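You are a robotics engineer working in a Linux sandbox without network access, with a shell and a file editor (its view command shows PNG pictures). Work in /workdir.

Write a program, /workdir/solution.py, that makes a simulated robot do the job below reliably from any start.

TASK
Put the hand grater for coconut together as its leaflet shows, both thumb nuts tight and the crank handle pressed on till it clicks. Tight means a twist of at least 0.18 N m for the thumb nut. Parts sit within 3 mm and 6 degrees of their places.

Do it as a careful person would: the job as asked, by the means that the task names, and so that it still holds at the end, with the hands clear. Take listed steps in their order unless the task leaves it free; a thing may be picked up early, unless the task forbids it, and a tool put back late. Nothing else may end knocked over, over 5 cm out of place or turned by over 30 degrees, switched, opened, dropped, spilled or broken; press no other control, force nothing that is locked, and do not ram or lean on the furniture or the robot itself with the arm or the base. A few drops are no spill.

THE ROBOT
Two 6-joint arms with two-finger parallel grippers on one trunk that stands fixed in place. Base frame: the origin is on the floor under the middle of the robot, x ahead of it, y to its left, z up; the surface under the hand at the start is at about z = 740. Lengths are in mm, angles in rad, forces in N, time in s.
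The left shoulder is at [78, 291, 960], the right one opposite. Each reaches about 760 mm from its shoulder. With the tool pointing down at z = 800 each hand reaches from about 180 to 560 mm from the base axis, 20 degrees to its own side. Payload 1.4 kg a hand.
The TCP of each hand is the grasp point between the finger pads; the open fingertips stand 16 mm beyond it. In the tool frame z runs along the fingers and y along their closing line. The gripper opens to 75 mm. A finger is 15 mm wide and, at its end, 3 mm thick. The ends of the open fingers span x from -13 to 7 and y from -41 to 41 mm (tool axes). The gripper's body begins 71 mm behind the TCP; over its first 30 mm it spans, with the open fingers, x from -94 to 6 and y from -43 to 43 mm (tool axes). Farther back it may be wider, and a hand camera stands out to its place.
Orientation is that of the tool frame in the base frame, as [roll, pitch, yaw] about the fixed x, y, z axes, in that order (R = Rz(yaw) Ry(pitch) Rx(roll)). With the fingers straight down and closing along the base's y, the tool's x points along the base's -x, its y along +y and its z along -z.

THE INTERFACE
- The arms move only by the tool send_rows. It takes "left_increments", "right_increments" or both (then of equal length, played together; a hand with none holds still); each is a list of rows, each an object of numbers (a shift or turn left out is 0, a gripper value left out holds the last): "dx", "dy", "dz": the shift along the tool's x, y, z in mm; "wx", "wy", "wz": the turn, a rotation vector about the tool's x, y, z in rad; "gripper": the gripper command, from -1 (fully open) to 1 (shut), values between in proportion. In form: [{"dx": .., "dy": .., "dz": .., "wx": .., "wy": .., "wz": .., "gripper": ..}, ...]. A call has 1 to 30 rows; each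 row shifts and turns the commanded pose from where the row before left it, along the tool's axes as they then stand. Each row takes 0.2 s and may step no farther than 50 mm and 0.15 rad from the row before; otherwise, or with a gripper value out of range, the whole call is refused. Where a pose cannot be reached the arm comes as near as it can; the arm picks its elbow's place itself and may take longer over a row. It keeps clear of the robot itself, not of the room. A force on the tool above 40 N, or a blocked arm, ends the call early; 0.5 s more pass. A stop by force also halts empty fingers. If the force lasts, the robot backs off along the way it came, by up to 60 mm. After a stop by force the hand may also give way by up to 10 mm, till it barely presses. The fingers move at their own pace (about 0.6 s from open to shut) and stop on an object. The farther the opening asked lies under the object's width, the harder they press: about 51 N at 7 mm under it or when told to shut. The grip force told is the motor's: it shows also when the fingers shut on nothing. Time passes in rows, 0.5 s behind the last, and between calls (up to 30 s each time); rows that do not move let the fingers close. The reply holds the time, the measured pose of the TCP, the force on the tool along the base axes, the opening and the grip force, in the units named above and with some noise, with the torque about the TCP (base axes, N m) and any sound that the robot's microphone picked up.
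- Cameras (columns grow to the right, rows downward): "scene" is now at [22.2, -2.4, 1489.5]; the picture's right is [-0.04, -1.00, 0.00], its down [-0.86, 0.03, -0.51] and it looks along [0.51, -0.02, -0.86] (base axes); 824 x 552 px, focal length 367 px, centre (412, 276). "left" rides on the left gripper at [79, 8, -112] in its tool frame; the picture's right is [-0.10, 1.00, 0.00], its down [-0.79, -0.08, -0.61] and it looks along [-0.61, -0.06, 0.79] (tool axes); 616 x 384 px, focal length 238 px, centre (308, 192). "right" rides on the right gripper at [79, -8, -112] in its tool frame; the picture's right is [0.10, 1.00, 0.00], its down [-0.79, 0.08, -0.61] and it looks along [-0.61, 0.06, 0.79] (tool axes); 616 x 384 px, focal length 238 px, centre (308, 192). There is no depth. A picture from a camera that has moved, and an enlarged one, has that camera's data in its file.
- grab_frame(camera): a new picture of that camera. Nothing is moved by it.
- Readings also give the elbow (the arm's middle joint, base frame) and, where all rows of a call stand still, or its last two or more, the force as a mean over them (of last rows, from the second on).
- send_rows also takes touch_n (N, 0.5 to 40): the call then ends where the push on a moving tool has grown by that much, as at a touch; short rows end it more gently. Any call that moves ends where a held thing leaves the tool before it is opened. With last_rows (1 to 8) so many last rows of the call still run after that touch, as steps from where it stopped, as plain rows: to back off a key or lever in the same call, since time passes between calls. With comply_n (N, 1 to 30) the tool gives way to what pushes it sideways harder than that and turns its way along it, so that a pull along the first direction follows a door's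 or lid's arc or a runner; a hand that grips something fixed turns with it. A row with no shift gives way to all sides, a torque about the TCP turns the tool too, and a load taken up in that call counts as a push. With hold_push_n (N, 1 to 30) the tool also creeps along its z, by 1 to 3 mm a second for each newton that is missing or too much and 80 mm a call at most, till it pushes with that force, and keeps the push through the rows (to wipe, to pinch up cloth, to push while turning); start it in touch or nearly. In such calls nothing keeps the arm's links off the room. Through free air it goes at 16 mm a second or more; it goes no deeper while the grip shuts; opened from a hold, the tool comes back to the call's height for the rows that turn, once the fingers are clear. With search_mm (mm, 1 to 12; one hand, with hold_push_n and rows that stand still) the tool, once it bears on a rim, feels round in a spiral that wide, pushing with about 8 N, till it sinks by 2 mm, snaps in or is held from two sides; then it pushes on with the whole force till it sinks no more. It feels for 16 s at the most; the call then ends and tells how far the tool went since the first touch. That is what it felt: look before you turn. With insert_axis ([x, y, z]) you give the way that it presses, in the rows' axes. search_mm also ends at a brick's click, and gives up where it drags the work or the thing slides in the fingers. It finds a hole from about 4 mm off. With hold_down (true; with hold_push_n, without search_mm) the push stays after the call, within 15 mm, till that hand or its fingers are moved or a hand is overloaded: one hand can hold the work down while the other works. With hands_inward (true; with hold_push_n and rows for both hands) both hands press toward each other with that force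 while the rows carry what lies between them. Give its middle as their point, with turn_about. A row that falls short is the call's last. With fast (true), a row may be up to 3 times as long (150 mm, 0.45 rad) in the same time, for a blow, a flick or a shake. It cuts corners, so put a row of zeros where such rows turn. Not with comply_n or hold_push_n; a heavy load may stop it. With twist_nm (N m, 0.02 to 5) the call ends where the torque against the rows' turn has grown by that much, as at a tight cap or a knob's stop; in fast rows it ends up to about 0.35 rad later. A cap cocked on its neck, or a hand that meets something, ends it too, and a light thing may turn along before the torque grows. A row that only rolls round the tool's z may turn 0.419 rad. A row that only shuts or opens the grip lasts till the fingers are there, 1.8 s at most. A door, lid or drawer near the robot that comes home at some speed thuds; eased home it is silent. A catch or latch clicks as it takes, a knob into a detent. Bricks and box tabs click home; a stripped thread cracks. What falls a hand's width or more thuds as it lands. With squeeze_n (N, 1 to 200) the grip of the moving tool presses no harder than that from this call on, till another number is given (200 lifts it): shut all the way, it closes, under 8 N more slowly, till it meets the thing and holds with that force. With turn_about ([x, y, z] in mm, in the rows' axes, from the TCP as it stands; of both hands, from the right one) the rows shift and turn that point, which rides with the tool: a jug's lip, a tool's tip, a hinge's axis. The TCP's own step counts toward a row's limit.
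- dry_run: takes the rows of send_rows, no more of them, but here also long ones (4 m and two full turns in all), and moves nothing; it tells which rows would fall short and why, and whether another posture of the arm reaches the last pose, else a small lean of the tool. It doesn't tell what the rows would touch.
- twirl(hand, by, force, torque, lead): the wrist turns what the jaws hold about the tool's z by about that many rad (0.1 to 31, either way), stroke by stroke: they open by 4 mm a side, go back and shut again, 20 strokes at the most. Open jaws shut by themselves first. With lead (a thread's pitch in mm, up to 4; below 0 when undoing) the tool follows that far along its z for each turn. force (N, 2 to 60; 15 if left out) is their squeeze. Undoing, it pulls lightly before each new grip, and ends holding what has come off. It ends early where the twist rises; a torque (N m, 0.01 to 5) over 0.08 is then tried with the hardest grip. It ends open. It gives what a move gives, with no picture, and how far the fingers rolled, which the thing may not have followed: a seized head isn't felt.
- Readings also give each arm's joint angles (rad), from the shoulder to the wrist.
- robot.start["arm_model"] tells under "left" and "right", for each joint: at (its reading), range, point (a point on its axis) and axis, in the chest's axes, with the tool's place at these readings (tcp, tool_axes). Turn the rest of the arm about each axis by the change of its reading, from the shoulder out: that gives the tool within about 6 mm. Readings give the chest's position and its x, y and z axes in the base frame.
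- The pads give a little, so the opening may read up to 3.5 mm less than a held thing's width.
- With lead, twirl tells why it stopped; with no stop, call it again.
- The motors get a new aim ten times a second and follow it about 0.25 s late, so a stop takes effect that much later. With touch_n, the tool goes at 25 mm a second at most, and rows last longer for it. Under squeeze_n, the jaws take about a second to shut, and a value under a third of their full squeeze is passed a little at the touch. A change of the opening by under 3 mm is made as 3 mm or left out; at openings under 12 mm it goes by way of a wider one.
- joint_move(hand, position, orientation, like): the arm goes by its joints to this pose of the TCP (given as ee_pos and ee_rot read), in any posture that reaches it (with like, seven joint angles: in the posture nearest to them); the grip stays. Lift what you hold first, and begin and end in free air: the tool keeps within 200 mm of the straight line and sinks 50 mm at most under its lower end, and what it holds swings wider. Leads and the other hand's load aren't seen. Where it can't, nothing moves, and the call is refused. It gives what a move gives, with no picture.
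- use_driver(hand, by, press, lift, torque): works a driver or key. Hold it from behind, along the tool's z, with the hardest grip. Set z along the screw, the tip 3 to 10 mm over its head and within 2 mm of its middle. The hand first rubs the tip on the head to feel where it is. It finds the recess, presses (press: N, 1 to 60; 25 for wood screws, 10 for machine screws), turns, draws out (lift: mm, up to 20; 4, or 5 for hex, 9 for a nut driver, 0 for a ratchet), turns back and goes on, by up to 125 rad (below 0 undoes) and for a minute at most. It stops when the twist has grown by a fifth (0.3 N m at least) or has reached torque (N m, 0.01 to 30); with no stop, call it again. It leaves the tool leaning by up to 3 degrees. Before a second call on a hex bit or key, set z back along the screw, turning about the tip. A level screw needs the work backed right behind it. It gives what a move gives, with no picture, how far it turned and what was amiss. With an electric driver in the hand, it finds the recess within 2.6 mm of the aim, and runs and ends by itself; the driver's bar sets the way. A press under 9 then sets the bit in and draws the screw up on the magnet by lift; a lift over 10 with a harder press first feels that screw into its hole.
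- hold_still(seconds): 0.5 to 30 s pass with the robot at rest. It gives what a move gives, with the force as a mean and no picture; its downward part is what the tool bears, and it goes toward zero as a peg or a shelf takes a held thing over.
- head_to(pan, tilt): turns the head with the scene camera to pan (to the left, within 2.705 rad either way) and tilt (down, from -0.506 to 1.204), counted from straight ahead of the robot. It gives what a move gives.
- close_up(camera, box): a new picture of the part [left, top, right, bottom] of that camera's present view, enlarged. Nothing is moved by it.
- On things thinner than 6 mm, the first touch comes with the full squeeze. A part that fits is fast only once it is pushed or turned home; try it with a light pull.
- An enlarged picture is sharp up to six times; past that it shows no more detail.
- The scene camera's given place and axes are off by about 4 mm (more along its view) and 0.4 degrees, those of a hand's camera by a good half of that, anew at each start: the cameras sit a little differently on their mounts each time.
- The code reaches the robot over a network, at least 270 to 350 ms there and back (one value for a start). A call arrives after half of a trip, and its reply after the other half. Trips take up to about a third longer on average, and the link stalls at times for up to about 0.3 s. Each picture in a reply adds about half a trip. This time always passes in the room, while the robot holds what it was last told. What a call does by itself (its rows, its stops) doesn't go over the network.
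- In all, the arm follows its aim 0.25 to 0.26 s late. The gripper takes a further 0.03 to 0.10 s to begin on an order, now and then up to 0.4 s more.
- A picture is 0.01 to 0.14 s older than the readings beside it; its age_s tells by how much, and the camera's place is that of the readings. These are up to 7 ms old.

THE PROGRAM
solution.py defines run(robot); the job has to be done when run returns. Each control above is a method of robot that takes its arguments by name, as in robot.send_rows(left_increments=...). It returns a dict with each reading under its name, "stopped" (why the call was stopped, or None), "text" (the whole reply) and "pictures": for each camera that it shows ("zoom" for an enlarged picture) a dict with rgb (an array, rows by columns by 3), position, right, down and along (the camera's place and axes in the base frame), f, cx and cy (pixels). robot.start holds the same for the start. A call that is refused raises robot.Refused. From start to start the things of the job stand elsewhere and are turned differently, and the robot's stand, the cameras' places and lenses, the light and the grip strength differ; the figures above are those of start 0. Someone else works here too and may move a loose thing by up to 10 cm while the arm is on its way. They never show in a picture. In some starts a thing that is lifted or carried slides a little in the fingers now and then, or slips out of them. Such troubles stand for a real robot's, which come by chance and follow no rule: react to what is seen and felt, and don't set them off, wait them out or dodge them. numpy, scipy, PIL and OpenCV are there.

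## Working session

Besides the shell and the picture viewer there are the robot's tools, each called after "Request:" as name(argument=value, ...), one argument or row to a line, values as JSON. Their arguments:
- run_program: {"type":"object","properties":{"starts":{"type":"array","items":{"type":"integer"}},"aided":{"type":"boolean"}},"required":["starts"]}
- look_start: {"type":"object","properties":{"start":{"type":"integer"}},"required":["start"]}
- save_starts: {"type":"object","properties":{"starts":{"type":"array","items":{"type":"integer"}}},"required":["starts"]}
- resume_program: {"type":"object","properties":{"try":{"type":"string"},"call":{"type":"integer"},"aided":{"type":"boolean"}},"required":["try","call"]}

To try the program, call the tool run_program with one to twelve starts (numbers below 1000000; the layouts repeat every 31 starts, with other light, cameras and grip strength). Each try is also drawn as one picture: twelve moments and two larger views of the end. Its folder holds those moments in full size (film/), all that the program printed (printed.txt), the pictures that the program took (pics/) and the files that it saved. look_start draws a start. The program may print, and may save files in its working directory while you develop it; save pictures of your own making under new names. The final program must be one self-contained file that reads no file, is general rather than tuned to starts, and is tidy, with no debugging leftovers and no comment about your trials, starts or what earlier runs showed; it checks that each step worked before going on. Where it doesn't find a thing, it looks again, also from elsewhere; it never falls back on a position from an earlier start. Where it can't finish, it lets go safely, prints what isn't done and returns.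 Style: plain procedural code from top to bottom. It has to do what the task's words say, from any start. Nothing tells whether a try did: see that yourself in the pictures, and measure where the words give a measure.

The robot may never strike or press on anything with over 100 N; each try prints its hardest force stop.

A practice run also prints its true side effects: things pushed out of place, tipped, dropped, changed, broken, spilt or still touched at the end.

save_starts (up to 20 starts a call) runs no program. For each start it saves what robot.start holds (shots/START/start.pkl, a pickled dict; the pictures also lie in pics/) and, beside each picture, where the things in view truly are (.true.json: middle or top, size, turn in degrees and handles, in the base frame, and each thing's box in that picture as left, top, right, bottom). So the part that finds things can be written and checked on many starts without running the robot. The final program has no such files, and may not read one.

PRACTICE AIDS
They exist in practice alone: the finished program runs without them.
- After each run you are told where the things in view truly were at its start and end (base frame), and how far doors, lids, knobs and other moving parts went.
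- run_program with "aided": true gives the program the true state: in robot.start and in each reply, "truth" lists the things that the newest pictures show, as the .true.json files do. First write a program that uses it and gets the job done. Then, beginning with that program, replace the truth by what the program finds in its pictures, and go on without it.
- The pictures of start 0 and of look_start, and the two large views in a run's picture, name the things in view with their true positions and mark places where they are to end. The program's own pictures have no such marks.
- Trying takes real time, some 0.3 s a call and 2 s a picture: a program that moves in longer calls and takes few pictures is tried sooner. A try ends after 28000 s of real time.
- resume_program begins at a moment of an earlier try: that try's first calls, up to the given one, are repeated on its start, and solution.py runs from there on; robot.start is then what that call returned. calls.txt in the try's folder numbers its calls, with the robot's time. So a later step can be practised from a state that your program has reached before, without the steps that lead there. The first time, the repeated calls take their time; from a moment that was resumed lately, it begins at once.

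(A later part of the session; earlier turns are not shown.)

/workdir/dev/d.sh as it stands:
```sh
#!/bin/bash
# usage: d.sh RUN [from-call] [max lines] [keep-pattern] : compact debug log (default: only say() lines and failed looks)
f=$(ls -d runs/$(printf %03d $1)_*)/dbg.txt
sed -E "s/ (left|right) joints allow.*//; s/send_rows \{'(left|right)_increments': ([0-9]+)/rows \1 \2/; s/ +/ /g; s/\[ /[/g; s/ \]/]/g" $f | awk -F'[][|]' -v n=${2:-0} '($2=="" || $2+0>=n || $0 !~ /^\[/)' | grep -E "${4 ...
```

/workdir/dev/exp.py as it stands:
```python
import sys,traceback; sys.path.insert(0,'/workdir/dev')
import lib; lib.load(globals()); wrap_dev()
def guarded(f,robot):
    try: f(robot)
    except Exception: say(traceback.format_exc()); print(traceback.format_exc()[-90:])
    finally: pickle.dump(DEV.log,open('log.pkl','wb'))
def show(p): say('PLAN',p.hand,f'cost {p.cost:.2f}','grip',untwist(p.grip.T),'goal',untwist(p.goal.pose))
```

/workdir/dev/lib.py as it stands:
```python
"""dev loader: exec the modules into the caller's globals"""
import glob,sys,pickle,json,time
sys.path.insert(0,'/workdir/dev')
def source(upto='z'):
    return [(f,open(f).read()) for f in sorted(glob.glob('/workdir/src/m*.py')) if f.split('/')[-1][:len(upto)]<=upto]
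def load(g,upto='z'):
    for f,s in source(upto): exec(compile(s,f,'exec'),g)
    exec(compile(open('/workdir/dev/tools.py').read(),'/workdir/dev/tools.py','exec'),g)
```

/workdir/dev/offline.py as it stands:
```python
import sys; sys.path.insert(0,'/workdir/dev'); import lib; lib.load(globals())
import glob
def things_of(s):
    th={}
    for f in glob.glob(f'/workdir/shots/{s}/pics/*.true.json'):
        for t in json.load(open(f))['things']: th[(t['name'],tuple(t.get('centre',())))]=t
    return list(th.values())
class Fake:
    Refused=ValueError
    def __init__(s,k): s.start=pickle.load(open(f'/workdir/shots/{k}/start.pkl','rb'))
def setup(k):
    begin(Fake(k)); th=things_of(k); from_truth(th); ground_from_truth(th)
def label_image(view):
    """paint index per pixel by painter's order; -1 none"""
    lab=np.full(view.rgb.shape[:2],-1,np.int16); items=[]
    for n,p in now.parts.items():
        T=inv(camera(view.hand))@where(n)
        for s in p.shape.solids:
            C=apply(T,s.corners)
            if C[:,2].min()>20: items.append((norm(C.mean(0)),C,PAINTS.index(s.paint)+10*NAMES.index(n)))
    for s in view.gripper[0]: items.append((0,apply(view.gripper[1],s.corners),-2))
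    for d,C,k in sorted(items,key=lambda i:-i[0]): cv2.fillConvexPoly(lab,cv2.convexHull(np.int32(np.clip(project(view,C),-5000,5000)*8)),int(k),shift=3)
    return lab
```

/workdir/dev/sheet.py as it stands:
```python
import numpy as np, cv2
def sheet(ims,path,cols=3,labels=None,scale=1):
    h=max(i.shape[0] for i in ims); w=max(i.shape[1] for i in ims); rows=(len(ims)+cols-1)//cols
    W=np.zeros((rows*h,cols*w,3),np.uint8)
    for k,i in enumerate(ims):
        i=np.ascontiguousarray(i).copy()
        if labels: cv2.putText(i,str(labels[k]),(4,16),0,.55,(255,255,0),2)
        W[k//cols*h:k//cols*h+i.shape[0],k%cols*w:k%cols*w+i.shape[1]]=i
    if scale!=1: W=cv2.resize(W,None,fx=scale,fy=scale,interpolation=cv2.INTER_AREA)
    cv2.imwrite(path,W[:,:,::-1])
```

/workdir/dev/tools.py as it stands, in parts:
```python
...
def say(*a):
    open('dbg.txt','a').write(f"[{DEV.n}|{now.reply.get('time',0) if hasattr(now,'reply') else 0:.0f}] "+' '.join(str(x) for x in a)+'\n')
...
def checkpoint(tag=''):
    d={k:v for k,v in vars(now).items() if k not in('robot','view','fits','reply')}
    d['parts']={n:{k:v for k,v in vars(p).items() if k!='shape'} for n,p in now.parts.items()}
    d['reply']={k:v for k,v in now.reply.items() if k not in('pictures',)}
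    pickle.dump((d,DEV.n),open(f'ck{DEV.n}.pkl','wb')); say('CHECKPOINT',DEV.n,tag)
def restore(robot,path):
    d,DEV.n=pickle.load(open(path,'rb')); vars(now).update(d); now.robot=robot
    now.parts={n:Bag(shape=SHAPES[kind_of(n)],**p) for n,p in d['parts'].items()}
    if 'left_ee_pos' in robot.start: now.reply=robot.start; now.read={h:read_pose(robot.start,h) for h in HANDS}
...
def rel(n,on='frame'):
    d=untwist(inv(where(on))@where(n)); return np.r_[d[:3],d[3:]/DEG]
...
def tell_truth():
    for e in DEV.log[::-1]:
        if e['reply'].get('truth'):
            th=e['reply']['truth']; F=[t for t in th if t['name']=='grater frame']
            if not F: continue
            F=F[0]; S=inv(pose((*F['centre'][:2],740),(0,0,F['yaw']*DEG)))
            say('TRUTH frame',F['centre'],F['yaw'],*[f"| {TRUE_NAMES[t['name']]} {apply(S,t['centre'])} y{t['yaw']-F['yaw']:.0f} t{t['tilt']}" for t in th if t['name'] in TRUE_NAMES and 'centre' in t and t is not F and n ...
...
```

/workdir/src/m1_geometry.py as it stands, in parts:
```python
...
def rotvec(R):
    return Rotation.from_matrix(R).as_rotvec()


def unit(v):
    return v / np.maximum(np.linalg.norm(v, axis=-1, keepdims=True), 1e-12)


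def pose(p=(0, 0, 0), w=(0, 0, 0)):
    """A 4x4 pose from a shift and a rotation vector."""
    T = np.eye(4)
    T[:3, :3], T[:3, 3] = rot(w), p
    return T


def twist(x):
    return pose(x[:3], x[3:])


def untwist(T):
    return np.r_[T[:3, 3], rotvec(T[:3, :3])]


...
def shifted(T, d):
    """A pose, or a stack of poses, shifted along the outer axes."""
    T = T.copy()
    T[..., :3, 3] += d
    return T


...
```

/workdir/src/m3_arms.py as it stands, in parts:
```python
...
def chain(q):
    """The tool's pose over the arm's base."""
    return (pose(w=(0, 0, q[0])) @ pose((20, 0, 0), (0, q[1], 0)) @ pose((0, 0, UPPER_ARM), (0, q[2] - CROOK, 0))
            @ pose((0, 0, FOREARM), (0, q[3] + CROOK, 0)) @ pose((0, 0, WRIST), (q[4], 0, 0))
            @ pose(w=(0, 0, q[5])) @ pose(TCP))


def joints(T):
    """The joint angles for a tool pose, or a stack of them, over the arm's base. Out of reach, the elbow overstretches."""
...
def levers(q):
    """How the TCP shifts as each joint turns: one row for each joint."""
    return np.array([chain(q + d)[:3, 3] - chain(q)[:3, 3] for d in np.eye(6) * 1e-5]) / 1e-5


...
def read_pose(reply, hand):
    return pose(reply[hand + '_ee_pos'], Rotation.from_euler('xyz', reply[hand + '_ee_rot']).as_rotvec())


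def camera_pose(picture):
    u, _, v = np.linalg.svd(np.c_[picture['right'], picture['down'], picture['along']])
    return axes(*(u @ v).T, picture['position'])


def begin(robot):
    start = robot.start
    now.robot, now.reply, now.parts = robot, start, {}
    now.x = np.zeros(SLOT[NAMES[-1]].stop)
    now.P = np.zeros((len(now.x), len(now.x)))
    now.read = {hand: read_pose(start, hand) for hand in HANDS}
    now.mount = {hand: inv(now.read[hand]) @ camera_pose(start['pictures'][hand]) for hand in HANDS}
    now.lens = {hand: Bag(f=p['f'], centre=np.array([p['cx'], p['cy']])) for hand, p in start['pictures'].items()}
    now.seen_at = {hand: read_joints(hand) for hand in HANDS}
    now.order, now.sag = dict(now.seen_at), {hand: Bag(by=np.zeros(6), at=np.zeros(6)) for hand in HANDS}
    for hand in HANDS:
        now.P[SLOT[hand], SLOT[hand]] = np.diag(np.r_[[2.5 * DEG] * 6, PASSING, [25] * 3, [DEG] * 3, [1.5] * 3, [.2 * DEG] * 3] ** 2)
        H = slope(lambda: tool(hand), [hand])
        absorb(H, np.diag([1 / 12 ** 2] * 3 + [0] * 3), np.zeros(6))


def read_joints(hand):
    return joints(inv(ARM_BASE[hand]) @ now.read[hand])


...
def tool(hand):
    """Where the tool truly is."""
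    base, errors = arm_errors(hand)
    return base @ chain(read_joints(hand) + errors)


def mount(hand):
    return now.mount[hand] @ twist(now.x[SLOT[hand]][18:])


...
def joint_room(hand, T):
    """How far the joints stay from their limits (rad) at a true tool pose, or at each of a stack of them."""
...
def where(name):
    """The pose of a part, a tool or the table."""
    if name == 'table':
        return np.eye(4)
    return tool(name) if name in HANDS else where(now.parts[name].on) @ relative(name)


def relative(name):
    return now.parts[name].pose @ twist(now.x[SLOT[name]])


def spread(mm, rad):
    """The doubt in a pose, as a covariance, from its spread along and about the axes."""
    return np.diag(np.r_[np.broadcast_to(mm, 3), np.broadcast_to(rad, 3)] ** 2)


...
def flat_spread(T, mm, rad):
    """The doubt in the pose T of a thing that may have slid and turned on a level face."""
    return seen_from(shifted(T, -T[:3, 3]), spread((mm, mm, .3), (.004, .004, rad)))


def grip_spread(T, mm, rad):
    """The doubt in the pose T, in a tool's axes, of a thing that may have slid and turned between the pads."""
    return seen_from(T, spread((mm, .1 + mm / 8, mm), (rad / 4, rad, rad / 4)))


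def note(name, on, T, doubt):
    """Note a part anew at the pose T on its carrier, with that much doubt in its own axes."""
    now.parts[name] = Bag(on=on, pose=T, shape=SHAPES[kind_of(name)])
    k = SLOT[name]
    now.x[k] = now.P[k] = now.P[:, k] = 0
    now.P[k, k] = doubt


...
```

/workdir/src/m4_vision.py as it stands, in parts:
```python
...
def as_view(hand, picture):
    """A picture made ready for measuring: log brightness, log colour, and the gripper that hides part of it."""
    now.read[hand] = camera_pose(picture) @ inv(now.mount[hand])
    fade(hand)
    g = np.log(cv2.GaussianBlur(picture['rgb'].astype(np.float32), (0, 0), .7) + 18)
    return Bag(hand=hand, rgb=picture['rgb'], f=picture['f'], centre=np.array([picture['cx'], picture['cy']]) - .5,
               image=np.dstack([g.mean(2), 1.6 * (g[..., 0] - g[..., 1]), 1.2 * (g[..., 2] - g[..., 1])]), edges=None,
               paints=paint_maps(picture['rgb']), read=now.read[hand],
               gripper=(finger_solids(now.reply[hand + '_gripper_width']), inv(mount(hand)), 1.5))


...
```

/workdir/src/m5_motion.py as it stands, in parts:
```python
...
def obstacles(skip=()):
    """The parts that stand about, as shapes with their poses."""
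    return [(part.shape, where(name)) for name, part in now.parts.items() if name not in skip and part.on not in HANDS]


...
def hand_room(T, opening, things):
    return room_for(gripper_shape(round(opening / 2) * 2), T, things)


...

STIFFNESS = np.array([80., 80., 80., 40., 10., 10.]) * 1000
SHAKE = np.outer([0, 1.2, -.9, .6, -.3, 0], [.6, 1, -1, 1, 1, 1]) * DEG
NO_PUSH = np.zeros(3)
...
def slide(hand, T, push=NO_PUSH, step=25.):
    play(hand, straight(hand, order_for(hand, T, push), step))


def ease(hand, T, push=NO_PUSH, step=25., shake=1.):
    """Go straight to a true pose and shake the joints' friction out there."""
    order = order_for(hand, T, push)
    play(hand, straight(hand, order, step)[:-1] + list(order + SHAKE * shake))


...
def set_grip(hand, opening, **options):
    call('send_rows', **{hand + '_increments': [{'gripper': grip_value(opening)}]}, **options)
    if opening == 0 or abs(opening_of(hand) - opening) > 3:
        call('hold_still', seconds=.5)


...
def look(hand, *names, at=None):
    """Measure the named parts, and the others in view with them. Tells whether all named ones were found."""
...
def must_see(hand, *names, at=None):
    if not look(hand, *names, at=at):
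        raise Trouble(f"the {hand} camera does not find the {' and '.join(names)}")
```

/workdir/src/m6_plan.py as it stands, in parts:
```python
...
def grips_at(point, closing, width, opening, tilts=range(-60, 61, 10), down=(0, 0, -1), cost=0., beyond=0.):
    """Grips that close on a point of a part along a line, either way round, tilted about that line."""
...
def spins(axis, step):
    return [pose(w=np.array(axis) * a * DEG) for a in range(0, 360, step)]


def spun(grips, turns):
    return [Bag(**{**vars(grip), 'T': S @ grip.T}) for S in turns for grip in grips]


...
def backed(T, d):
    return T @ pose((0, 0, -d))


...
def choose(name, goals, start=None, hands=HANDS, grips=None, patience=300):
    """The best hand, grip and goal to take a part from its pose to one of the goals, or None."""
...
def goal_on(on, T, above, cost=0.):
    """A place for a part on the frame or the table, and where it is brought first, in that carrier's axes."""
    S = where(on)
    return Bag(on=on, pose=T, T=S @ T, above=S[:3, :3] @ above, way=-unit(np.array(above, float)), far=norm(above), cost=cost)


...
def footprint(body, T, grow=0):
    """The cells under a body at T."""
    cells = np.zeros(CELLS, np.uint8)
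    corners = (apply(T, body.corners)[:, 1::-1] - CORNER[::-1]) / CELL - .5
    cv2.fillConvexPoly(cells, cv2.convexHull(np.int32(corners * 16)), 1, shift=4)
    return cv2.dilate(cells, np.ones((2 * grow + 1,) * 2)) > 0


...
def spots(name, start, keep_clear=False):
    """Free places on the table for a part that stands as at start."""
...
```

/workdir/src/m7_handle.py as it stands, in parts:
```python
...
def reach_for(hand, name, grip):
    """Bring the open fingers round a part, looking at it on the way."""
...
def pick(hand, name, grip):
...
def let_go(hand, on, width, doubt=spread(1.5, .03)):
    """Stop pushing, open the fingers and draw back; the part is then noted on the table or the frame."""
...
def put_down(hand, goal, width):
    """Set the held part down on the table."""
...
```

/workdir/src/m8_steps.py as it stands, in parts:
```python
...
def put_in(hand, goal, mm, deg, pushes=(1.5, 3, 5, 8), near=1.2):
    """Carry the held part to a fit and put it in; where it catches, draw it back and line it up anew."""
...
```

```bash
cd /workdir; cat > tmp/q2.py <<'E'
exec(open('/workdir/dev/dims.py').read())
from scipy.optimize import least_squares
st=pickle.load(open('shots/0/start.pkl','rb'))
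for h in HANDS:
    M=inv(read_pose(st,h))@camera_pose(st['pictures'][h]); D=[]
    for r in (13,16,17):
        run=glob.glob(f'/workdir/runs/{r:03d}_*')[0]; L={e['n']:e for e in pickle.load(open(run+'/log.pkl','rb'))}
        for f in sorted(glob.glob(run+'/ov/*.pkl')):
            n=int(f[-8:-4]); d=pickle.load(open(f,'rb'))
            if d['hand']==h and n-1 in L and L[n-1]['name']=='send_rows': D.append((r,n,read_pose(L[n-1]['reply'],h),d['read']@M,len(L[n-1]['args'].get(h+'_increments',[]))))
    def res(x,mode):
        out=[]
        for r,n,A,C,k in D:
            P=A@M@twist(x[:6])
            if mode: P[:3,3]+=x[6:9]; P[:3,:3]=rot(x[9:12])@P[:3,:3]
            e=untwist(inv(P)@C); out.append(np.r_[e[:3],e[3:]*200])
        return np.array(out)
    for mode in (0,1):
        s=least_squares(lambda x: np.r_[res(x,mode).ravel(),x*1e-3],np.zeros(12),loss='soft_l1',f_scale=.3); E=res(s.x,mode)
        print(h,mode,len(D),'median abs',np.median(np.abs(E),0),'max',np.abs(E).max(0),s.x[[0,1,2,6,7,8]],s.x[[3,4,5,9,10,11]]/DEG)
    print([(d[:2],d[4],round(norm(e),1)) for d,e in zip(D,E) if norm(e)>.9])
E
python tmp/q2.py
```

```text
left 0 37 median abs [0.62 0.27 0.51 0.1  0.12 0.1 ] max [1.42 1.4  0.96 0.3  0.37 0.36] [-0.07  0.13 -0.01  0.    0.    0.  ] [-0.04  0.09 -0.05  0.    0.    0.  ]
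left 1 37 median abs [0.18 0.14 0.14 0.11 0.1  0.08] max [0.91 0.6  0.95 0.32 0.35 0.32] [ 0.09  1.29 -0.1  -0.92 -0.17 -1.1 ] [-0.07  0.01  0.01 -0.    0.04  0.09]
[((13, 12), 3, np.float64(1.2)), ((16, 116), 6, np.float64(1.1)), ((16, 118), 7, np.float64(1.1))]
right 0 86 median abs [0.16 0.48 0.43 0.11 0.1  0.11] max [0.88 2.23 1.41 0.44 0.51 0.56] [0.21 1.1  0.83 0.   0.   0.  ] [-0.09  0.01  0.07  0.    0.    0.  ]
right 1 86 median abs [0.15 0.2  0.13 0.09 0.11 0.12] max [0.82 1.84 1.6  0.47 0.53 0.59] [-0.64  1.09  0.39 -0.91  0.62 -0.41] [-0.09 -0.04  0.06  0.    0.05  0.04]
[((13, 66), 6, np.float64(1.2)), ((13, 78), 21, np.float64(1.0)), ((17, 168), 6, np.float64(2.0)), ((17, 174), 6, np.float64(1.3)), ((17, 191), 6, np.float64(1.4)), ((17, 199), 7, np.float64(0.9)), ((17, 201), 9, np.float64(1.2)), ((17, 208), 6, np.float64(1.0)), ((17, 239), 6, np.float64(2.5))]
```

```bash
cd /workdir; python - <<'E'
s=open('src/m4_vision.py').read()
s=s.replace("    now.read[hand] = camera_pose(picture) @ inv(now.mount[hand])\n",""); open('src/m4_vision.py','w').write(s)
s=open('src/m3_arms.py').read()
s=s.replace("[1.5] * 3, [.2 * DEG] * 3]","[2] * 3, [.3 * DEG] * 3]"); open('src/m3_arms.py','w').write(s)
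s=open('src/m5_motion.py').read()
s=s.replace("[0, 1.2, -.9, .6, -.3, 0]","[0, 1.2, -.9, .6, -.3, 0, 0]"); open('src/m5_motion.py','w').write(s)
s=open('src/m8_steps.py').read()
s+='''

def level(T):
    """The x, y and turn of a pose."""
    return np.r_[T[:2, 3], np.arctan2(T[1, 0], T[0, 0])]


def on_table(place):
    return pose((place[0], place[1], TABLE), (0, 0, place[2]))


def drag_frame(hand, target):
    """The hand has hold of the frame or of its roller: draw the frame over the table to the target."""
    hold, friction, lag = inv(where('frame')) @ tool(hand), 11., np.zeros(3)
    for _ in range(25):
        here = level(where('frame'))
        way = level(target) - here
        way[2] = (way[2] + np.pi) % (2 * np.pi) - np.pi
        say('drag', here[:2], here[2] / DEG, friction, lag, 'off', untwist(inv(hold) @ inv(where('frame')) @ tool(hand)))
        if norm(way[:2]) < 7 and abs(way[2]) < 5 * DEG:
            break
        step = way * min(1, 30 / norm(way * (1, 1, 150)))
        ahead = unit(step * (1, 1, 0))
        T = on_table(here + step) @ hold
        ease(hand, T, ahead * friction + lag - UP * 4, step=10.)
        lack = T[:3, 3] - tool(hand)[:3, 3]
        friction = np.clip(friction + .25 * lack @ ahead, 0, 26)
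        lag = np.clip(lag + .2 * (lack - ahead * (lack @ ahead)), -6, 6)
        moved = on_table(here + step - lack * (1, 1, 0))
        note('frame', 'table', moved, flat_spread(moved, 4, .05))
        must_see(hand, 'frame')
    ease(hand, where('frame') @ hold, -UP * 2)
    must_see(hand, 'frame')
'''
open('src/m8_steps.py','w').write(s)
E
cat > solution.py <<'E'
exec(open('/workdir/dev/exp.py').read())
def main(robot):
    restore(robot,'/workdir/runs/017_start0/ck249.pkl')
    target=on_table((395,-45,92*DEG)); keep=footprint(SHAPES['frame'],target,2)|footprint(SHAPES['frame'],where('frame'),2)
    n='pusher'; p=choose(n,spots(n,where(n),keep)); show(p); h=p.hand
    pick(h,n,p.grip); say('in hand',untwist(relative(n)@p.grip.T)); put_down(h,p.goal,30); say(n,where(n)[:3,3]); checkpoint('pusher aside')
    n='roller'; p=choose(n,[goal_on('table',target@relative(n),UP*5)]); show(p); h=p.hand
    reach_for(h,n,p.grip); set_grip(h,0); checkpoint('roller gripped')
    drag_frame(h,target); T=tool(h); slide(h,T); set_grip(h,60); slide(h,backed(T,40)); look(h,'frame','roller'); say(rel('roller'),rel('pan'),rel('block 1'),rel('block 2'))
    tell_truth(); checkpoint('dragged')
def run(robot): guarded(main,robot)
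E
```

```text
(no output)
```

Request:
resume_program(
  try="017_start0",
  call=249,
  aided=true,
)

```text
start 0: the program ran to its end; ended at 458 s after 33 calls; force stops 0; side effects: grater roller is still touched; picture: runs/019_start0/film.png
truly, at the start (base frame, mm): grater frame middle [530.0, -22.0, 812.0], turned 92.0 degrees; catch pan middle [368.0, 225.0, 758.0], turned -90.0 degrees; bearing block middle [275.0, 215.0, 762.0], turned -5.0 degrees; bearing block middle [325.0, 140.0, 762.0], turned 84.0 degrees; pinned roller middle [394.0, 20.0, 763.0], turned -180.0 degrees; feed hopper middle [523.0, 172.0, 765.0], turned -88.0 degrees; wooden pusher middle [318.0, -29.0, 781.0], turned 83.0 degrees; crank handle middle [378.0, -194.0, 753.0], turned 6.0 degrees; thumb nut middle [497.0, -184.0, 754.0], turned -178.0 degrees; thumb nut middle [604.0, -231.0, 754.0], turned -161.0 degrees; flour box middle [363.0, -460.0, 760.0], turned 0.0 degrees; coconut milk brick middle [343.0, -370.0, 758.0], turned 2.0 degrees; brown carton left bottom flap middle [343.0, -615.0, 749.0], turned to 0.0 degrees (shut 90.0, open 0.0); pandan paste box middle [438.0, -365.0, 757.0], turned -87.0 degrees; brown carton front bottom flap middle [339.0, -650.0, 742.0], turned to 0.0 degrees (shut 90.0, open 0.0); brown carton left wall middle [433.0, -615.0, 749.0], turned to 2.0 degrees (shut 90.0, open 0.0)
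truly, at the end (base frame, mm): grater frame middle [530.0, -22.0, 812.0], turned 92.0 degrees; catch pan middle [530.0, -22.0, 776.0], turned 92.0 degrees; bearing block middle [532.0, -81.0, 844.0], turned -88.0 degrees; bearing block middle [527.0, 39.0, 844.0], turned 92.0 degrees; pinned roller middle [530.0, -35.0, 841.0], turned -171.0 degrees; feed hopper middle [523.0, 172.0, 765.0], turned -88.0 degrees; wooden pusher middle [351.0, 129.0, 781.0], turned -8.0 degrees; crank handle middle [378.0, -194.0, 753.0], turned 6.0 degrees; thumb nut middle [497.0, -184.0, 754.0], turned -178.0 degrees; grater leaflet middle [755.0, -37.0, 873.0], turned -87.0 degrees; shipping label middle [553.0, -360.0, 815.0], turned -90.0 degrees
truly, parts that move: brown carton left bottom flap turns from 90 (shut) to 0 (open) degrees: 0 at the start, 0 to 0 on the way, 0 at the end; brown carton front bottom flap turns from 90 (shut) to 0 (open) degrees: 0 at the start, 0 to 0 on the way, 0 at the end; brown carton left wall turns from 90 (shut) to 0 (open) degrees: 2 at the start, 2 to 2 on the way, 2 at the end; brown carton left top flap turns from 90 (shut) to 0 (open) degrees: 0 at the start, 0 to 0 on the way, 0 at the end
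ed in row 9 (right hand): the arm was blocked; the commanded pose is now the measured one
```

```bash
cd /workdir; dev/d.sh 19 0 40
```

```text
[249|390] PLAN left cost 0.79 grip [-1.41 1.41 73. 1.2 2.9 0.] goal [350.55 125.58 739.96 0.01 -0.01 -0.13]
[259|411] in hand [6.47 0.75 0.19 0.01 -0.12 0.01]
[269|427] pusher [349.4 131.27 740.05]
[269|427] CHECKPOINT 269 pusher aside
[269|427] PLAN right cost 0.55 grip [3.93 0. -0.52 3.11 0. -0.41] goal [394.95 -44.82 840.28 0.2 -0.2 -1.53]
[277|447] CHECKPOINT 277 roller gripped
[277|447] drag [530.39 -21.59] 92.31551375408402 11.0 [0. 0. 0.] off [0. 0. -0. -0. -0. 0.]
[279|451] drag [528.52 -20.9] 92.11007069732212 16.928916757822726 [0.11 -0.65 0.41] off [0.43 0.29 -0.2 0.11 -0.03 -0.02]
[281|454] drag [528.3 -20.54] 92.12988386878749 24.088360179811772 [0.14 -0.81 0.43] off [0.2 0.4 -0.16 0.12 -0.03 -0.02]
[282|458] rows right 9} pos [530.1 -17.4 842.9] F [0. -1.3 0.2] M [0.12 -0.02 0.02] w 47.4 g 50.8 STOP stopped in row 9 (right hand): the arm was blocked; the commanded pose is now the measured one
[282|458] Traceback (most recent call last):
 File "<string>", line 4, in guarded
 File "solution.py", line 9, in main
 drag_frame(h,target); T=tool(h); slide(h,T); set_grip(h,60); slide(h,backed(T,40)); look(h,'frame','roller'); say(rel('roller'),rel('pan'),rel('block 1'),rel('block 2'))
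 ~~~~~~~~~~^^^^^^^^^^
 File "/workdir/src/m8_steps.py", line 168, in drag_frame
 ease(hand, T, ahead * friction + lag - UP * 4, step=10.)
 ~~~~^^^^^^^^^^^^^^^^^^^^^^^^^^^^^^^^^^^^^^^^^^^^^^^^^^^^
 File "/workdir/src/m5_motion.py", line 123, in ease
 play(hand, straight(hand, order, step)[:-1] + list(order + SHAKE * shake))
 ~~~~^^^^^^^^^^^^^^^^^^^^^^^^^^^^^^^^^^^^^^^^^^^^^^^^^^^^^^^^^^^^^^^^^^^^^^
 File "/workdir/src/m5_motion.py", line 113, in play
 raise Trouble(f"the {hand} arm stopped: {reply['stopped'] or 'out of reach'}")
<run_path>.Trouble: the right arm stopped: stopped in row 9 (right hand): the arm was blocked; the commanded pose is now the measured one
```

```bash
cd /workdir; dev/d.sh 19 270 12 "rows|look"; cat runs/007_start3/solution.py | head -40; grep -E "pos|F " runs/007_start3/dbg.txt 2>/dev/null | head -5; ls runs/007_start3
```

```text
[270|432] rows left 16} pos [199.9 495.5 1021.5] F [1. 0.1 0.4] M [0. 0.02 0.01] w 39.4 g 0.0 
[271|437] rows right 24} pos [529.2 -33. 896.9] F [3.7 2.6 -0.4] M [0.02 0.02 0.01] w 70.1 g 0.0 
[272|437] look right ('roller',) ok=True f=409 1.3s corr 2.0mm 0.21deg fra 396/78/97/1.8 hop 27/77/100/0.9 pan 132/74/79/1.0 rol 175/79/86/2.0 pus 39/81/100/1.5 blo1 291/76/85/1.2 blo2 100/71/80/1.0
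[273|440] rows right 7} pos [536.2 -25.5 881.1] F [-1.3 -1.1 0.] M [0. 0. -0.01] w 70.1 g 0.1 
[274|440] look right ('roller',) ok=True f=393 1.3s corr 0.8mm 0.12deg fra 383/78/98/0.6 pan 119/75/82/0.7 rol 180/77/79/1.3 pus 37/82/100/1.1 blo1 296/75/86/0.7 blo2 88/75/74/0.5
[275|444] rows right 10} pos [531.9 -21.4 840.9] F [-0.4 -0.2 -0.3] M [0. -0.01 0.] w 70.1 g 0.1 
[276|446] rows right 1} pos [532.3 -20.7 841.8] F [-1.1 -0.3 0.1] M [-0.05 -0.03 0.02] w 47.4 g 50.9 
[278|451] rows right 15} pos [525.3 -18.7 839.8] F [8.5 -0.7 2.6] M [-0.15 0. 0.32] w 47.4 g 50.9 
[279|451] look right ('frame',) ok=True f=238 1.7s corr 5.5mm 1.07deg fra 340/80/98/2.1 pan 15/83/80/0.1 rol 107/79/69/2.5 pus 72/82/99/2.7 blo1 282/71/91/1.0
[280|454] rows right 9} pos [524. -17.6 839.7] F [12.9 -0.8 3.4] M [-0.21 -0.02 0.28] w 47.4 g 50.9 
[281|454] look right ('frame',) ok=True f=238 1.8s corr 1.1mm 0.22deg fra 349/79/99/1.2 pan 15/78/87/0.3 rol 112/77/56/2.3 pus 73/79/96/1.3 blo1 287/72/90/0.7 blo2 13/75/46/0.2
[282|458] rows right 9} pos [530.1 -17.4 842.9] F [0. -1.3 0.2] M [0.12 -0.02 0.02] w 47.4 g 50.8 STOP stopped in row 9 (right hand): the arm was blocked; the commanded pose is now the measured one
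import sys; sys.path.insert(0,'/workdir/dev')
from basic import *
def run(robot):
    b=Bot(robot); h='left'; c=robot.start['pictures']['scene']
    def zoom(P,w):
        d=np.array(P)-c['position']; u=c['cx']+c['f']*(d@c['right'])/(d@c['along']); v=c['cy']+c['f']*(d@c['down'])/(d@c['along'])
        s=c['f']*w/(d@c['along'])
        u=np.clip(u,s*.75,824-s*.75); v=np.clip(v,s/2,552-s/2)
        b.call('close_up',camera='scene',box=[int(u-s*.75),int(v-s/2),int(u+s*.75),int(v+s/2)])
    b.go('right',down([250,-500,990]))
    b.go(h,down([250,540,990]))
    for yaw,g in ((39,-1),(39,1),(-51,1),(-51,-1)):
        b.go(h,down([330,560,940],yaw)); b.call('send_rows',left_increments=[{'gripper':g}]); b.call('hold_still',seconds=1)
        zoom([350,560,1000],230); zoom([350,560,1080],400); b.call('grab_frame',camera=h)
    b.save()
calls.txt
film
film.png
log.pkl
pics
printed.txt
solution.py
```

```bash
cd /workdir; cat > tmp/q3.py <<'E'
exec(open('/workdir/dev/offline.py').read())
class R: start={}; Refused=ValueError
restore(R,sys.argv[1]); h=sys.argv[2]; O=chain(now.order[h]); n0=DEV.n; sag=now.sag[h].by
print('sag',sag/DEG)
for e in pickle.load(open(os.path.dirname(sys.argv[1])+'/log.pkl','rb')):
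    if e['n']>n0 and h+'_increments' in e['args']:
        for r in e['args'][h+'_increments']: O=O@twist([r.get(k,0) for k in ('dx','dy','dz','wx','wy','wz')])
        A=inv(ARM_BASE[h])@read_pose(e['reply'],h); q=joints(A); F=np.array(e['reply'][h+'_ft_force']); M=np.array(e['reply'][h+'_torque'])
        W=np.array([rotvec(chain(q+d)[:3,:3]@chain(q)[:3,:3].T) for d in np.eye(6)*1e-5])/1e-5
        print(e['n'],'lead',O[:3,3]-A[:3,3],(joints(O)+sag-q)/DEG,'tau',-(levers(q)@F/1000+W@M))
E
python tmp/q3.py runs/019_start0/ck277.pkl right; cat runs/006_start3/solution.py | head -30; cat runs/005_start0/solution.py | head -30
```

```text
sag [-0.07  0.42 -0.96  0.58  0.05 -0.04]
278 lead [-72.65  -7.89 -38.63] [ 1.94  1.62  2.03 10.99 -5.32  4.14] tau [ 2.4   2.07  2.77  1.65 -0.86  0.72]
280 lead [-97.44  -9.89 -48.2 ] [ 2.68  2.14  2.86 14.2  -7.66  5.56] tau [ 3.73  2.9   4.1   2.51 -1.34  0.9 ]
282 lead [-130.74  -10.76  -61.26] [  3.5    3.08   3.49  18.83 -11.86   7.81] tau [ 0.59  0.1  -0.07 -0.06 -0.11 -0.02]
import sys; sys.path.insert(0,'/workdir/dev')
from basic import *
def run(robot):
    b=Bot(robot); h='left'; c=robot.start['pictures']['scene']
    def zoom(P,w):
        d=np.array(P)-c['position']; u=c['cx']+c['f']*(d@c['right'])/(d@c['along']); v=c['cy']+c['f']*(d@c['down'])/(d@c['along'])
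        s=c['f']*w/(d@c['along'])
        u=np.clip(u,s*.75,824-s*.75); v=np.clip(v,s/2,552-s/2)
        b.call('close_up',camera='scene',box=[int(u-s*.75),int(v-s/2),int(u+s*.75),int(v+s/2)])
    b.go('right',down([250,-500,990]))
    b.go(h,down([250,540,990]))
    zoom([599,-131,810],240); zoom([400,-330,780],240); zoom([582,74,760],240)
    for yaw,g in ((0,-1),(90,-1),(90,1),(0,1)):
        b.go(h,down([330,560,900],yaw)); b.call('send_rows',left_increments=[{'gripper':g}]); b.call('hold_still',seconds=1)
        zoom([350,560,1010],330); b.call('grab_frame',camera=h)
    b.save()
import sys; sys.path.insert(0,'/workdir/dev')
from basic import *
def run(robot):
    b=Bot(robot); out=open('out.txt','w'); h='right'
    def rep(tag,r): print(tag,r['stopped'],r[h+'_ee_pos'],r[h+'_ee_rot'],r[h+'_ft_force'],r.get(h+'_mean force'),r[h+'_torque'],r[h+'_gripper_width'],r[h+'_grasp_force'],r['text'][:300].replace('\n','|') if 'left_ee' not in r['text'] else '',file=out,flush=True)
    def go(p,tag,**k):
        r=b.go(h,down(p,2,20),**k); rep(tag,r); r=b.call('hold_still',seconds=1); rep('  still',r)
    go([480,-82,930],'above')
    go([490,-82,850],'down',step=10)
    rep('grip',b.call('send_rows',right_increments=[{'gripper':1},{},{}]))
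    b.call('grab_frame',camera=h)
    go([490,-100,850],'drag',step=4)
    go([490,-120,850],'drag',step=4)
    go([490,-150,850],'drag',step=4)
    b.call('grab_frame',camera=h)
    go([470,-150,850],'drag',step=4)
    go([470,-150,865],'lift',step=4)
    go([470,-150,890],'lift',step=4)
    b.call('close_up',camera='scene',box=[350,150,560,300])
    go([470,-150,850],'down',step=4)
    rep('open',b.call('send_rows',right_increments=[{'gripper':-1},{},{}]))
    go([470,-150,950],'up',step=10)
    b.call('grab_frame',camera='scene')
    b.save()
```

```bash
cd /workdir; sed -i 's/STIFFNESS = np.array(\[80., 80., 80., 40., 10., 10.\])/STIFFNESS = np.array([80., 80., 80., 10., 10., 10.])/' src/m5_motion.py
cat > solution.py <<'E'
exec(open('/workdir/dev/exp.py').read())
def main(robot):
    restore(robot,'/workdir/runs/019_start0/ck277.pkl'); h='right'
    T0=tool(h); c=where('roller')[:3,3]
    def ramp(T,d,tag,top=34):
        slide(h,T); p0=tool(h)[:3,3]
        for F in range(8,top,2):
            try: slide(h,T,np.array(d)*F-UP*1,step=12.)
            except Trouble as e: say('RES',tag,F,'blocked',str(e)[20:45]); return
            A=chain(read_joints(h)); say('RES',tag,F,'moved',tool(h)[:3,3]-p0,'lead',round(norm(chain(now.order[h])[:3,3]-A[:3,3])),((now.order[h]-read_joints(h))/DEG).round(),np.array(now.reply[h+'_ft_force']))
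            if norm((tool(h)[:3,3]-p0)[:2])>14: break
        slide(h,tool(h))
    ramp(T0,(-1,0,0),'upright')
    T=pose(c)@pose(w=(0,-45*DEG,0))@pose(-c)@T0; T[:2,3]=tool(h)[:2,3]
    ramp(T,(-1,0,0),'tilted')
def run(robot): guarded(main,robot)
E
```

```text
(no output)
```

Request:
resume_program(
  try="019_start0",
  call=277,
)

```text
start 0: the program ran to its end; ended at 471 s after 18 calls; force stops 0; side effects: grater roller is still touched; picture: runs/020_start0/film.png
truly, at the start (base frame, mm): grater frame middle [530.0, -22.0, 812.0], turned 92.0 degrees; catch pan middle [368.0, 225.0, 758.0], turned -90.0 degrees; bearing block middle [275.0, 215.0, 762.0], turned -5.0 degrees; bearing block middle [325.0, 140.0, 762.0], turned 84.0 degrees; pinned roller middle [394.0, 20.0, 763.0], turned -180.0 degrees; feed hopper middle [523.0, 172.0, 765.0], turned -88.0 degrees; wooden pusher middle [318.0, -29.0, 781.0], turned 83.0 degrees; crank handle middle [378.0, -194.0, 753.0], turned 6.0 degrees; thumb nut middle [497.0, -184.0, 754.0], turned -178.0 degrees; thumb nut middle [604.0, -231.0, 754.0], turned -161.0 degrees; flour box middle [363.0, -460.0, 760.0], turned 0.0 degrees; coconut milk brick middle [343.0, -370.0, 758.0], turned 2.0 degrees; brown carton left bottom flap middle [343.0, -615.0, 749.0], turned to 0.0 degrees (shut 90.0, open 0.0); pandan paste box middle [438.0, -365.0, 757.0], turned -87.0 degrees; brown carton front bottom flap middle [339.0, -650.0, 742.0], turned to 0.0 degrees (shut 90.0, open 0.0); brown carton left wall middle [433.0, -615.0, 749.0], turned to 2.0 degrees (shut 90.0, open 0.0)
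truly, at the end (base frame, mm): grater frame middle [529.0, -22.0, 812.0], turned 92.0 degrees; catch pan middle [529.0, -23.0, 776.0], turned 91.0 degrees; bearing block middle [531.0, -83.0, 844.0], turned -88.0 degrees; bearing block middle [527.0, 38.0, 844.0], turned 92.0 degrees; pinned roller middle [528.0, -39.0, 862.0], turned 6.0 degrees; feed hopper middle [523.0, 172.0, 765.0], turned -88.0 degrees; wooden pusher middle [344.0, 135.0, 781.0], turned -1.0 degrees; crank handle middle [378.0, -194.0, 753.0], turned 6.0 degrees; thumb nut middle [604.0, -231.0, 754.0], turned -161.0 degrees; grater leaflet middle [755.0, -37.0, 873.0], turned -87.0 degrees; label feeder middle [579.0, -360.0, 777.0], turned -90.0 degrees
truly, parts that move: brown carton left bottom flap turns from 90 (shut) to 0 (open) degrees: 0 at the start, 0 to 0 on the way, 0 at the end; brown carton front bottom flap turns from 90 (shut) to 0 (open) degrees: 0 at the start, 0 to 0 on the way, 0 at the end; brown carton left wall turns from 90 (shut) to 0 (open) degrees: 2 at the start, 2 to 2 on the way, 2 at the end; brown carton left top flap turns from 90 (shut) to 0 (open) degrees: 0 at the start, 0 to 0 on the way, 0 at the end
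```

```bash
cd /workdir; dev/d.sh 20 0 30 "RES|Err|Troub"
```

```text
[279|450] RES upright 8 moved [-6.24 1.26 -1.24] lead 58 [1. 1. 3. 8. -4. 2.] [8. 1.9 2.7]
[280|452] RES upright 10 moved [-7.15 1.65 -1.53] lead 71 [2. 1. 3. 10. -4. 2.] [7.4 -1.1 1.5]
[281|453] RES upright 12 moved [-7.94 1.65 -1.74] lead 84 [2. 1. 3. 12. -5. 3.] [7. -1.6 1.6]
[282|454] RES upright 14 moved [-8.35 1.85 -1.33] lead 98 [2. 1. 3. 15. -6. 3.] [13.1 1.7 2.4]
[283|455] RES upright 16 moved [-8.96 2.74 -1.43] lead 111 [3. 1. 4. 16. -7. 4.] [16.5 1.6 2.]
[284|457] RES upright 18 moved [-9.66 2.33 -2.01] lead 123 [3. 1. 4. 19. -8. 4.] [16.1 0.3 1.9]
[285|458] RES upright 20 blocked d: stopped in row 2 (righ
[287|462] RES tilted 8 moved [-3.17 2.33 -3.46] lead 61 [2. 4. 1. 4. -0. -1.] [4.5 -5.8 7.9]
[288|463] RES tilted 10 moved [-3.47 2.63 -3.57] lead 70 [2. 5. 1. 5. -1. -0.] [4.5 -8.4 8.1]
[289|464] RES tilted 12 moved [-3.97 3.03 -3.57] lead 79 [3. 5. 1. 6. -1. -0.] [8. -5.6 8.4]
[290|465] RES tilted 14 moved [-4.97 3.5 -4.59] lead 86 [3. 5. 2. 7. -1. 0.] [7.8 -7.5 7.7]
[291|466] RES tilted 16 moved [-5.38 3.99 -4.7] lead 95 [3. 5. 2. 8. -2. 0.] [10.9 -6.4 8.2]
[292|467] RES tilted 18 moved [-6.16 3.89 -5.11] lead 103 [4. 5. 2. 10. -2. 1.] [13.8 -7.2 9.1]
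[293|468] RES tilted 20 moved [-6.46 4.19 -5.11] lead 112 [4. 5. 3. 11. -3. 1.] [14.3 -8.3 9.7]
[294|469] RES tilted 22 moved [-7.05 4.19 -5.02] lead 120 [4. 5. 3. 12. -4. 1.] [15.1 -7.5 8.]
[295|471] RES tilted 24 blocked d: stopped in row 1 (righ
```

```bash
cd /workdir
cat > tmp/p3.py <<'E'
exec(open('/workdir/dev/offline.py').read())
for k in range(20):
    setup(k)
    if 'frame' not in now.parts: print(k,'no frame'); continue
    F=where('frame'); note('hopper','frame',pose((0,0,128)),spread(1,.01)); things=[(SHAPES['frame'],F),(SHAPES['hopper'],where('hopper')),(SHAPES['roller'],F@pose((0,0,100)))]
    out=[]
    for s in (1,-1):
        N=F@pose((60*s,55*s,130.5)); best=(0,)
        for hand in HANDS:
            for tilt in range(0,71,5):
                g=grips_at((0,0,21),(0,1,0),26,36,tilts=[tilt])[0].T
                az=np.arange(0,360,5); T=np.array([N@pose(w=(0,0,a*DEG))@g for a in az])
                ok=(joint_room(hand,T)>.05)&(joint_room(hand,shifted(T,UP*18))>.05)
                if ok.sum()*5<=best[0]: continue
                for i in np.flatnonzero(ok): ok[i]=hand_room(T[i],36,things)>4
                run=0;m=0
                for o in np.r_[ok,ok]: run=run+1 if o else 0; m=max(m,run)
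                if min(m*5-5,120)>best[0]: best=(min(m*5-5,120),hand[0],tilt,round(norm((N[:3,3]-ARM_BASE[hand][:3,3])[:2])))
        out.append(best)
    print(k,F[:2,3],round(level(F)[2]/DEG),out)
E
python tmp/p3.py
```

```text
0 [530. -22.] 92 [(25, 'l', 5, 490), (5, 'r', 40, 571)]
1 [503.  27.] -85 [(5, 'r', 50, 572), (55, 'l', 5, 441)]
2 [545.  36.] 175 [(25, 'r', 30, 509), (0,)]
3 [ 599. -131.] 79 [(10, 'r', 30, 551), (0,)]
4 [ 551. -235.] -90 [(10, 'r', 35, 546), (70, 'r', 0, 454)]
5 [534.  -2.] -98 [(5, 'r', 35, 569), (25, 'l', 5, 488)]
6 [547.  63.] -87 [(0,), (45, 'l', 5, 465)]
7 [627.  98.] -39 [(0,), (20, 'l', 40, 528)]
8 [573.  10.] -90 [(0,), (20, 'l', 30, 513)]
9 [494. -94.] -100 [(20, 'r', 10, 497), (30, 'r', 0, 477)]
10 [480. 383.] -48 [(15, 'l', 40, 507), (65, 'l', 5, 351)]
11 [555.  57.] -92 [(0,), (30, 'l', 0, 478)]
12 [573. 410.] -90 [(5, 'l', 40, 570), (30, 'l', 30, 489)]
13 [546. -24.] -91 [(5, 'r', 60, 581), (25, 'l', 30, 506)]
14 [482. 214.] -94 [(25, 'l', 30, 496), (90, 'l', 5, 372)]
15 [556.  45.] -88 [(0,), (30, 'l', 10, 481)]
16 [501. 196.] -89 [(15, 'l', 30, 523), (80, 'l', 5, 388)]
17 [458. -70.] -100 [(25, 'r', 30, 470), (55, 'r', 0, 463)]
18 [523. 260.] -90 [(20, 'l', 35, 528), (95, 'l', 5, 408)]
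19 [550. -76.] 82 [(15, 'l', 35, 541), (10, 'r', 55, 559)]
```

```bash
cd /workdir; sed -i 's/grips_at((0,0,21),(0,1,0),26,36,tilts=\[tilt\])\[0\].T/grips_at((0,0,23),(0,1,0),26,36,tilts=[tilt],beyond=9)[0].T@pose((-1,0,0))/; s/hand_room(T\[i\],36,things)>4/hand_room(T[i],34,things)>2.5/' tmp/p3.py; python tmp/p3.py
```

```text
0 [530. -22.] 92 [(25, 'l', 25, 490), (5, 'r', 40, 571)]
1 [503.  27.] -85 [(5, 'r', 35, 572), (80, 'l', 0, 441)]
2 [545.  36.] 175 [(20, 'l', 50, 524), (0,)]
3 [ 599. -131.] 79 [(10, 'r', 35, 551), (5, 'r', 55, 590)]
4 [ 551. -235.] -90 [(10, 'r', 35, 546), (60, 'r', 0, 454)]
5 [534.  -2.] -98 [(5, 'r', 35, 569), (25, 'l', 20, 488)]
6 [547.  63.] -87 [(0,), (40, 'l', 0, 465)]
7 [627.  98.] -39 [(0,), (15, 'l', 25, 528)]
8 [573.  10.] -90 [(0,), (20, 'l', 25, 513)]
9 [494. -94.] -100 [(20, 'r', 15, 497), (30, 'r', 20, 477)]
10 [480. 383.] -48 [(20, 'l', 25, 507), (90, 'l', 15, 351)]
11 [555.  57.] -92 [(0,), (30, 'l', 20, 478)]
12 [573. 410.] -90 [(5, 'l', 45, 570), (25, 'l', 25, 489)]
13 [546. -24.] -91 [(5, 'r', 45, 581), (25, 'l', 35, 506)]
14 [482. 214.] -94 [(20, 'l', 10, 496), (115, 'l', 0, 372)]
15 [556.  45.] -88 [(0,), (30, 'l', 20, 481)]
16 [501. 196.] -89 [(15, 'l', 25, 523), (105, 'l', 0, 388)]
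17 [458. -70.] -100 [(25, 'r', 25, 470), (45, 'r', 0, 463)]
18 [523. 260.] -90 [(20, 'l', 45, 528), (115, 'l', 0, 408)]
19 [550. -76.] 82 [(15, 'l', 40, 541), (10, 'r', 60, 559)]
```

```bash
cd /workdir; sed -i 's/for tilt in range(0,71,5)/for tilt in range(0,-71,-5)/' tmp/p3.py; python tmp/p3.py
```

```text
0 [530. -22.] 92 [(120, 'l', -15, 490), (65, 'r', -50, 571)]
1 [503.  27.] -85 [(70, 'r', -55, 572), (120, 'l', -15, 441)]
2 [545.  36.] 175 [(120, 'r', -20, 509), (60, 'l', -55, 590)]
3 [ 599. -131.] 79 [(120, 'l', -70, 614), (65, 'r', -70, 590)]
4 [ 551. -235.] -90 [(55, 'r', -55, 546), (120, 'r', -5, 454)]
5 [534.  -2.] -98 [(80, 'r', -55, 569), (120, 'l', -15, 488)]
6 [547.  63.] -87 [(65, 'r', -70, 625), (120, 'l', -15, 465)]
7 [627.  98.] -39 [(0,), (120, 'l', -30, 528)]
8 [573.  10.] -90 [(60, 'r', -65, 621), (120, 'l', -25, 513)]
9 [494. -94.] -100 [(120, 'r', -15, 497), (120, 'l', -20, 508)]
10 [480. 383.] -48 [(60, 'l', -40, 507), (120, 'l', -15, 351)]
11 [555.  57.] -92 [(70, 'r', -70, 622), (120, 'l', -15, 478)]
12 [573. 410.] -90 [(50, 'l', -50, 570), (120, 'l', -15, 489)]
13 [546. -24.] -91 [(70, 'r', -70, 581), (120, 'l', -20, 506)]
14 [482. 214.] -94 [(80, 'r', -70, 653), (120, 'l', -15, 372)]
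15 [556.  45.] -88 [(65, 'r', -70, 623), (120, 'l', -15, 481)]
16 [501. 196.] -89 [(80, 'l', -25, 523), (120, 'l', -15, 388)]
17 [458. -70.] -100 [(95, 'r', -30, 470), (120, 'l', -15, 465)]
18 [523. 260.] -90 [(70, 'l', -30, 528), (120, 'l', -15, 408)]
19 [550. -76.] 82 [(120, 'l', -40, 541), (75, 'r', -55, 559)]
```

```bash
cd /workdir
python - <<'E'
s=open('src/m8_steps.py').read()
s=s[:s.index('\n\ndef level(T)')]+'''

def hopper_goals():
    return [goal_on('frame', S @ pose((0, 0, 128)), UP * 40) for S in HALF_TURNS]
'''
open('src/m8_steps.py','w').write(s)
open('dev/tools.py','a').write('''def level(T): return np.r_[T[:2, 3], np.arctan2(T[1, 0], T[0, 0])]
''')
E
cat > solution.py <<'E'
exec(open('/workdir/dev/exp.py').read())
def main(robot):
    restore(robot,'/workdir/runs/017_start0/ck249.pkl')
    n='hopper'; p=choose(n,hopper_goals()); show(p); h=p.hand
    pick(h,n,p.grip); say('in hand',untwist(relative(n)@p.grip.T)); checkpoint('hopper held')
    put_in(h,p.goal,.8,.5)
    let_go(h,'frame',p.grip.width); look(h,n,'frame'); say(n,rel(n)); tell_truth(); checkpoint(n+' in')
    n='nut 1'; h='right'; grips=spun([grips_at((0,0,22),(0,1,0),27,48,tilts=[-35],beyond=5)[0]],spins(UP,15))
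    N=where('frame')@pose((60,55,130.5)); things=obstacles([n])
    say('ok',[a for a in range(0,360,5) if joint_room(h,N@pose((0,0,14),(0,0,a*DEG))@grips[0].T)>.05 and hand_room(N@pose(w=(0,0,a*DEG))@grips[0].T,40,things)>3])
    p=choose(n,[goal_on('frame',pose((60,55,144))@S,UP*25) for S in spins(UP,15)],hands=[h],grips=grips); show(p)
    pick(h,n,p.grip); say('in hand',untwist(relative(n)@p.grip.T)); T=relative(n)@p.grip.T@inv(grips[0].T); note(n,h,T,grip_spread(T,.5,.01)); checkpoint('nut held')
def run(robot): guarded(main,robot)
E
```

```text
(no output)
```

Request:
resume_program(
  try="017_start0",
  call=249,
  aided=true,
)

```text
start 0: the program ran to its end; ended at 468 s after 41 calls; force stops 0; side effects: grater nut0 is still touched; picture: runs/021_start0/film.png
truly, at the start (base frame, mm): grater frame middle [530.0, -22.0, 812.0], turned 92.0 degrees; catch pan middle [368.0, 225.0, 758.0], turned -90.0 degrees; bearing block middle [275.0, 215.0, 762.0], turned -5.0 degrees; bearing block middle [325.0, 140.0, 762.0], turned 84.0 degrees; pinned roller middle [394.0, 20.0, 763.0], turned -180.0 degrees; feed hopper middle [523.0, 172.0, 765.0], turned -88.0 degrees; wooden pusher middle [318.0, -29.0, 781.0], turned 83.0 degrees; crank handle middle [378.0, -194.0, 753.0], turned 6.0 degrees; thumb nut middle [497.0, -184.0, 754.0], turned -178.0 degrees; thumb nut middle [604.0, -231.0, 754.0], turned -161.0 degrees; flour box middle [363.0, -460.0, 760.0], turned 0.0 degrees; coconut milk brick middle [343.0, -370.0, 758.0], turned 2.0 degrees; brown carton left bottom flap middle [343.0, -615.0, 749.0], turned to 0.0 degrees (shut 90.0, open 0.0); pandan paste box middle [438.0, -365.0, 757.0], turned -87.0 degrees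; brown carton front bottom flap middle [339.0, -650.0, 742.0], turned to 0.0 degrees (shut 90.0, open 0.0); brown carton left wall middle [433.0, -615.0, 749.0], turned to 2.0 degrees (shut 90.0, open 0.0)
truly, at the end (base frame, mm): grater frame middle [530.0, -22.0, 812.0], turned 92.0 degrees; catch pan middle [530.0, -22.0, 776.0], turned 92.0 degrees; bearing block middle [533.0, -81.0, 844.0], turned -87.0 degrees; bearing block middle [528.0, 39.0, 844.0], turned 93.0 degrees; pinned roller middle [531.0, -36.0, 840.0], turned -177.0 degrees; feed hopper middle [531.0, -22.0, 893.0], turned -88.0 degrees; wooden pusher middle [318.0, -29.0, 781.0], turned 83.0 degrees; crank handle middle [378.0, -194.0, 753.0], turned 6.0 degrees; thumb nut middle [494.0, -185.0, 783.0], turned -178.0 degrees; thumb nut middle [604.0, -231.0, 754.0], turned -161.0 degrees; shipping label middle [553.0, -360.0, 815.0], turned -90.0 degrees; pandan paste box middle [438.0, -365.0, 757.0], turned -87.0 degrees; label feeder middle [579.0, -360.0, 777.0], turned -90.0 degrees; coconut milk brick middle [343.0, -370.0, 758.0], turned 2.0 degrees; grater leaflet middle [755.0, -37.0, 873.0], turned -87.0 degrees; flour box middle [363.0, -460.0, 760.0], turned 0.0 degrees
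truly, parts that move: brown carton left bottom flap turns from 90 (shut) to 0 (open) degrees: 0 at the start, 0 to 0 on the way, 0 at the end; brown carton front bottom flap turns from 90 (shut) to 0 (open) degrees: 0 at the start, 0 to 0 on the way, 0 at the end; brown carton left wall turns from 90 (shut) to 0 (open) degrees: 2 at the start, 2 to 2 on the way, 2 at the end; brown carton left top flap turns from 90 (shut) to 0 (open) degrees: 0 at the start, 0 to 0 on the way, 0 at the end
```

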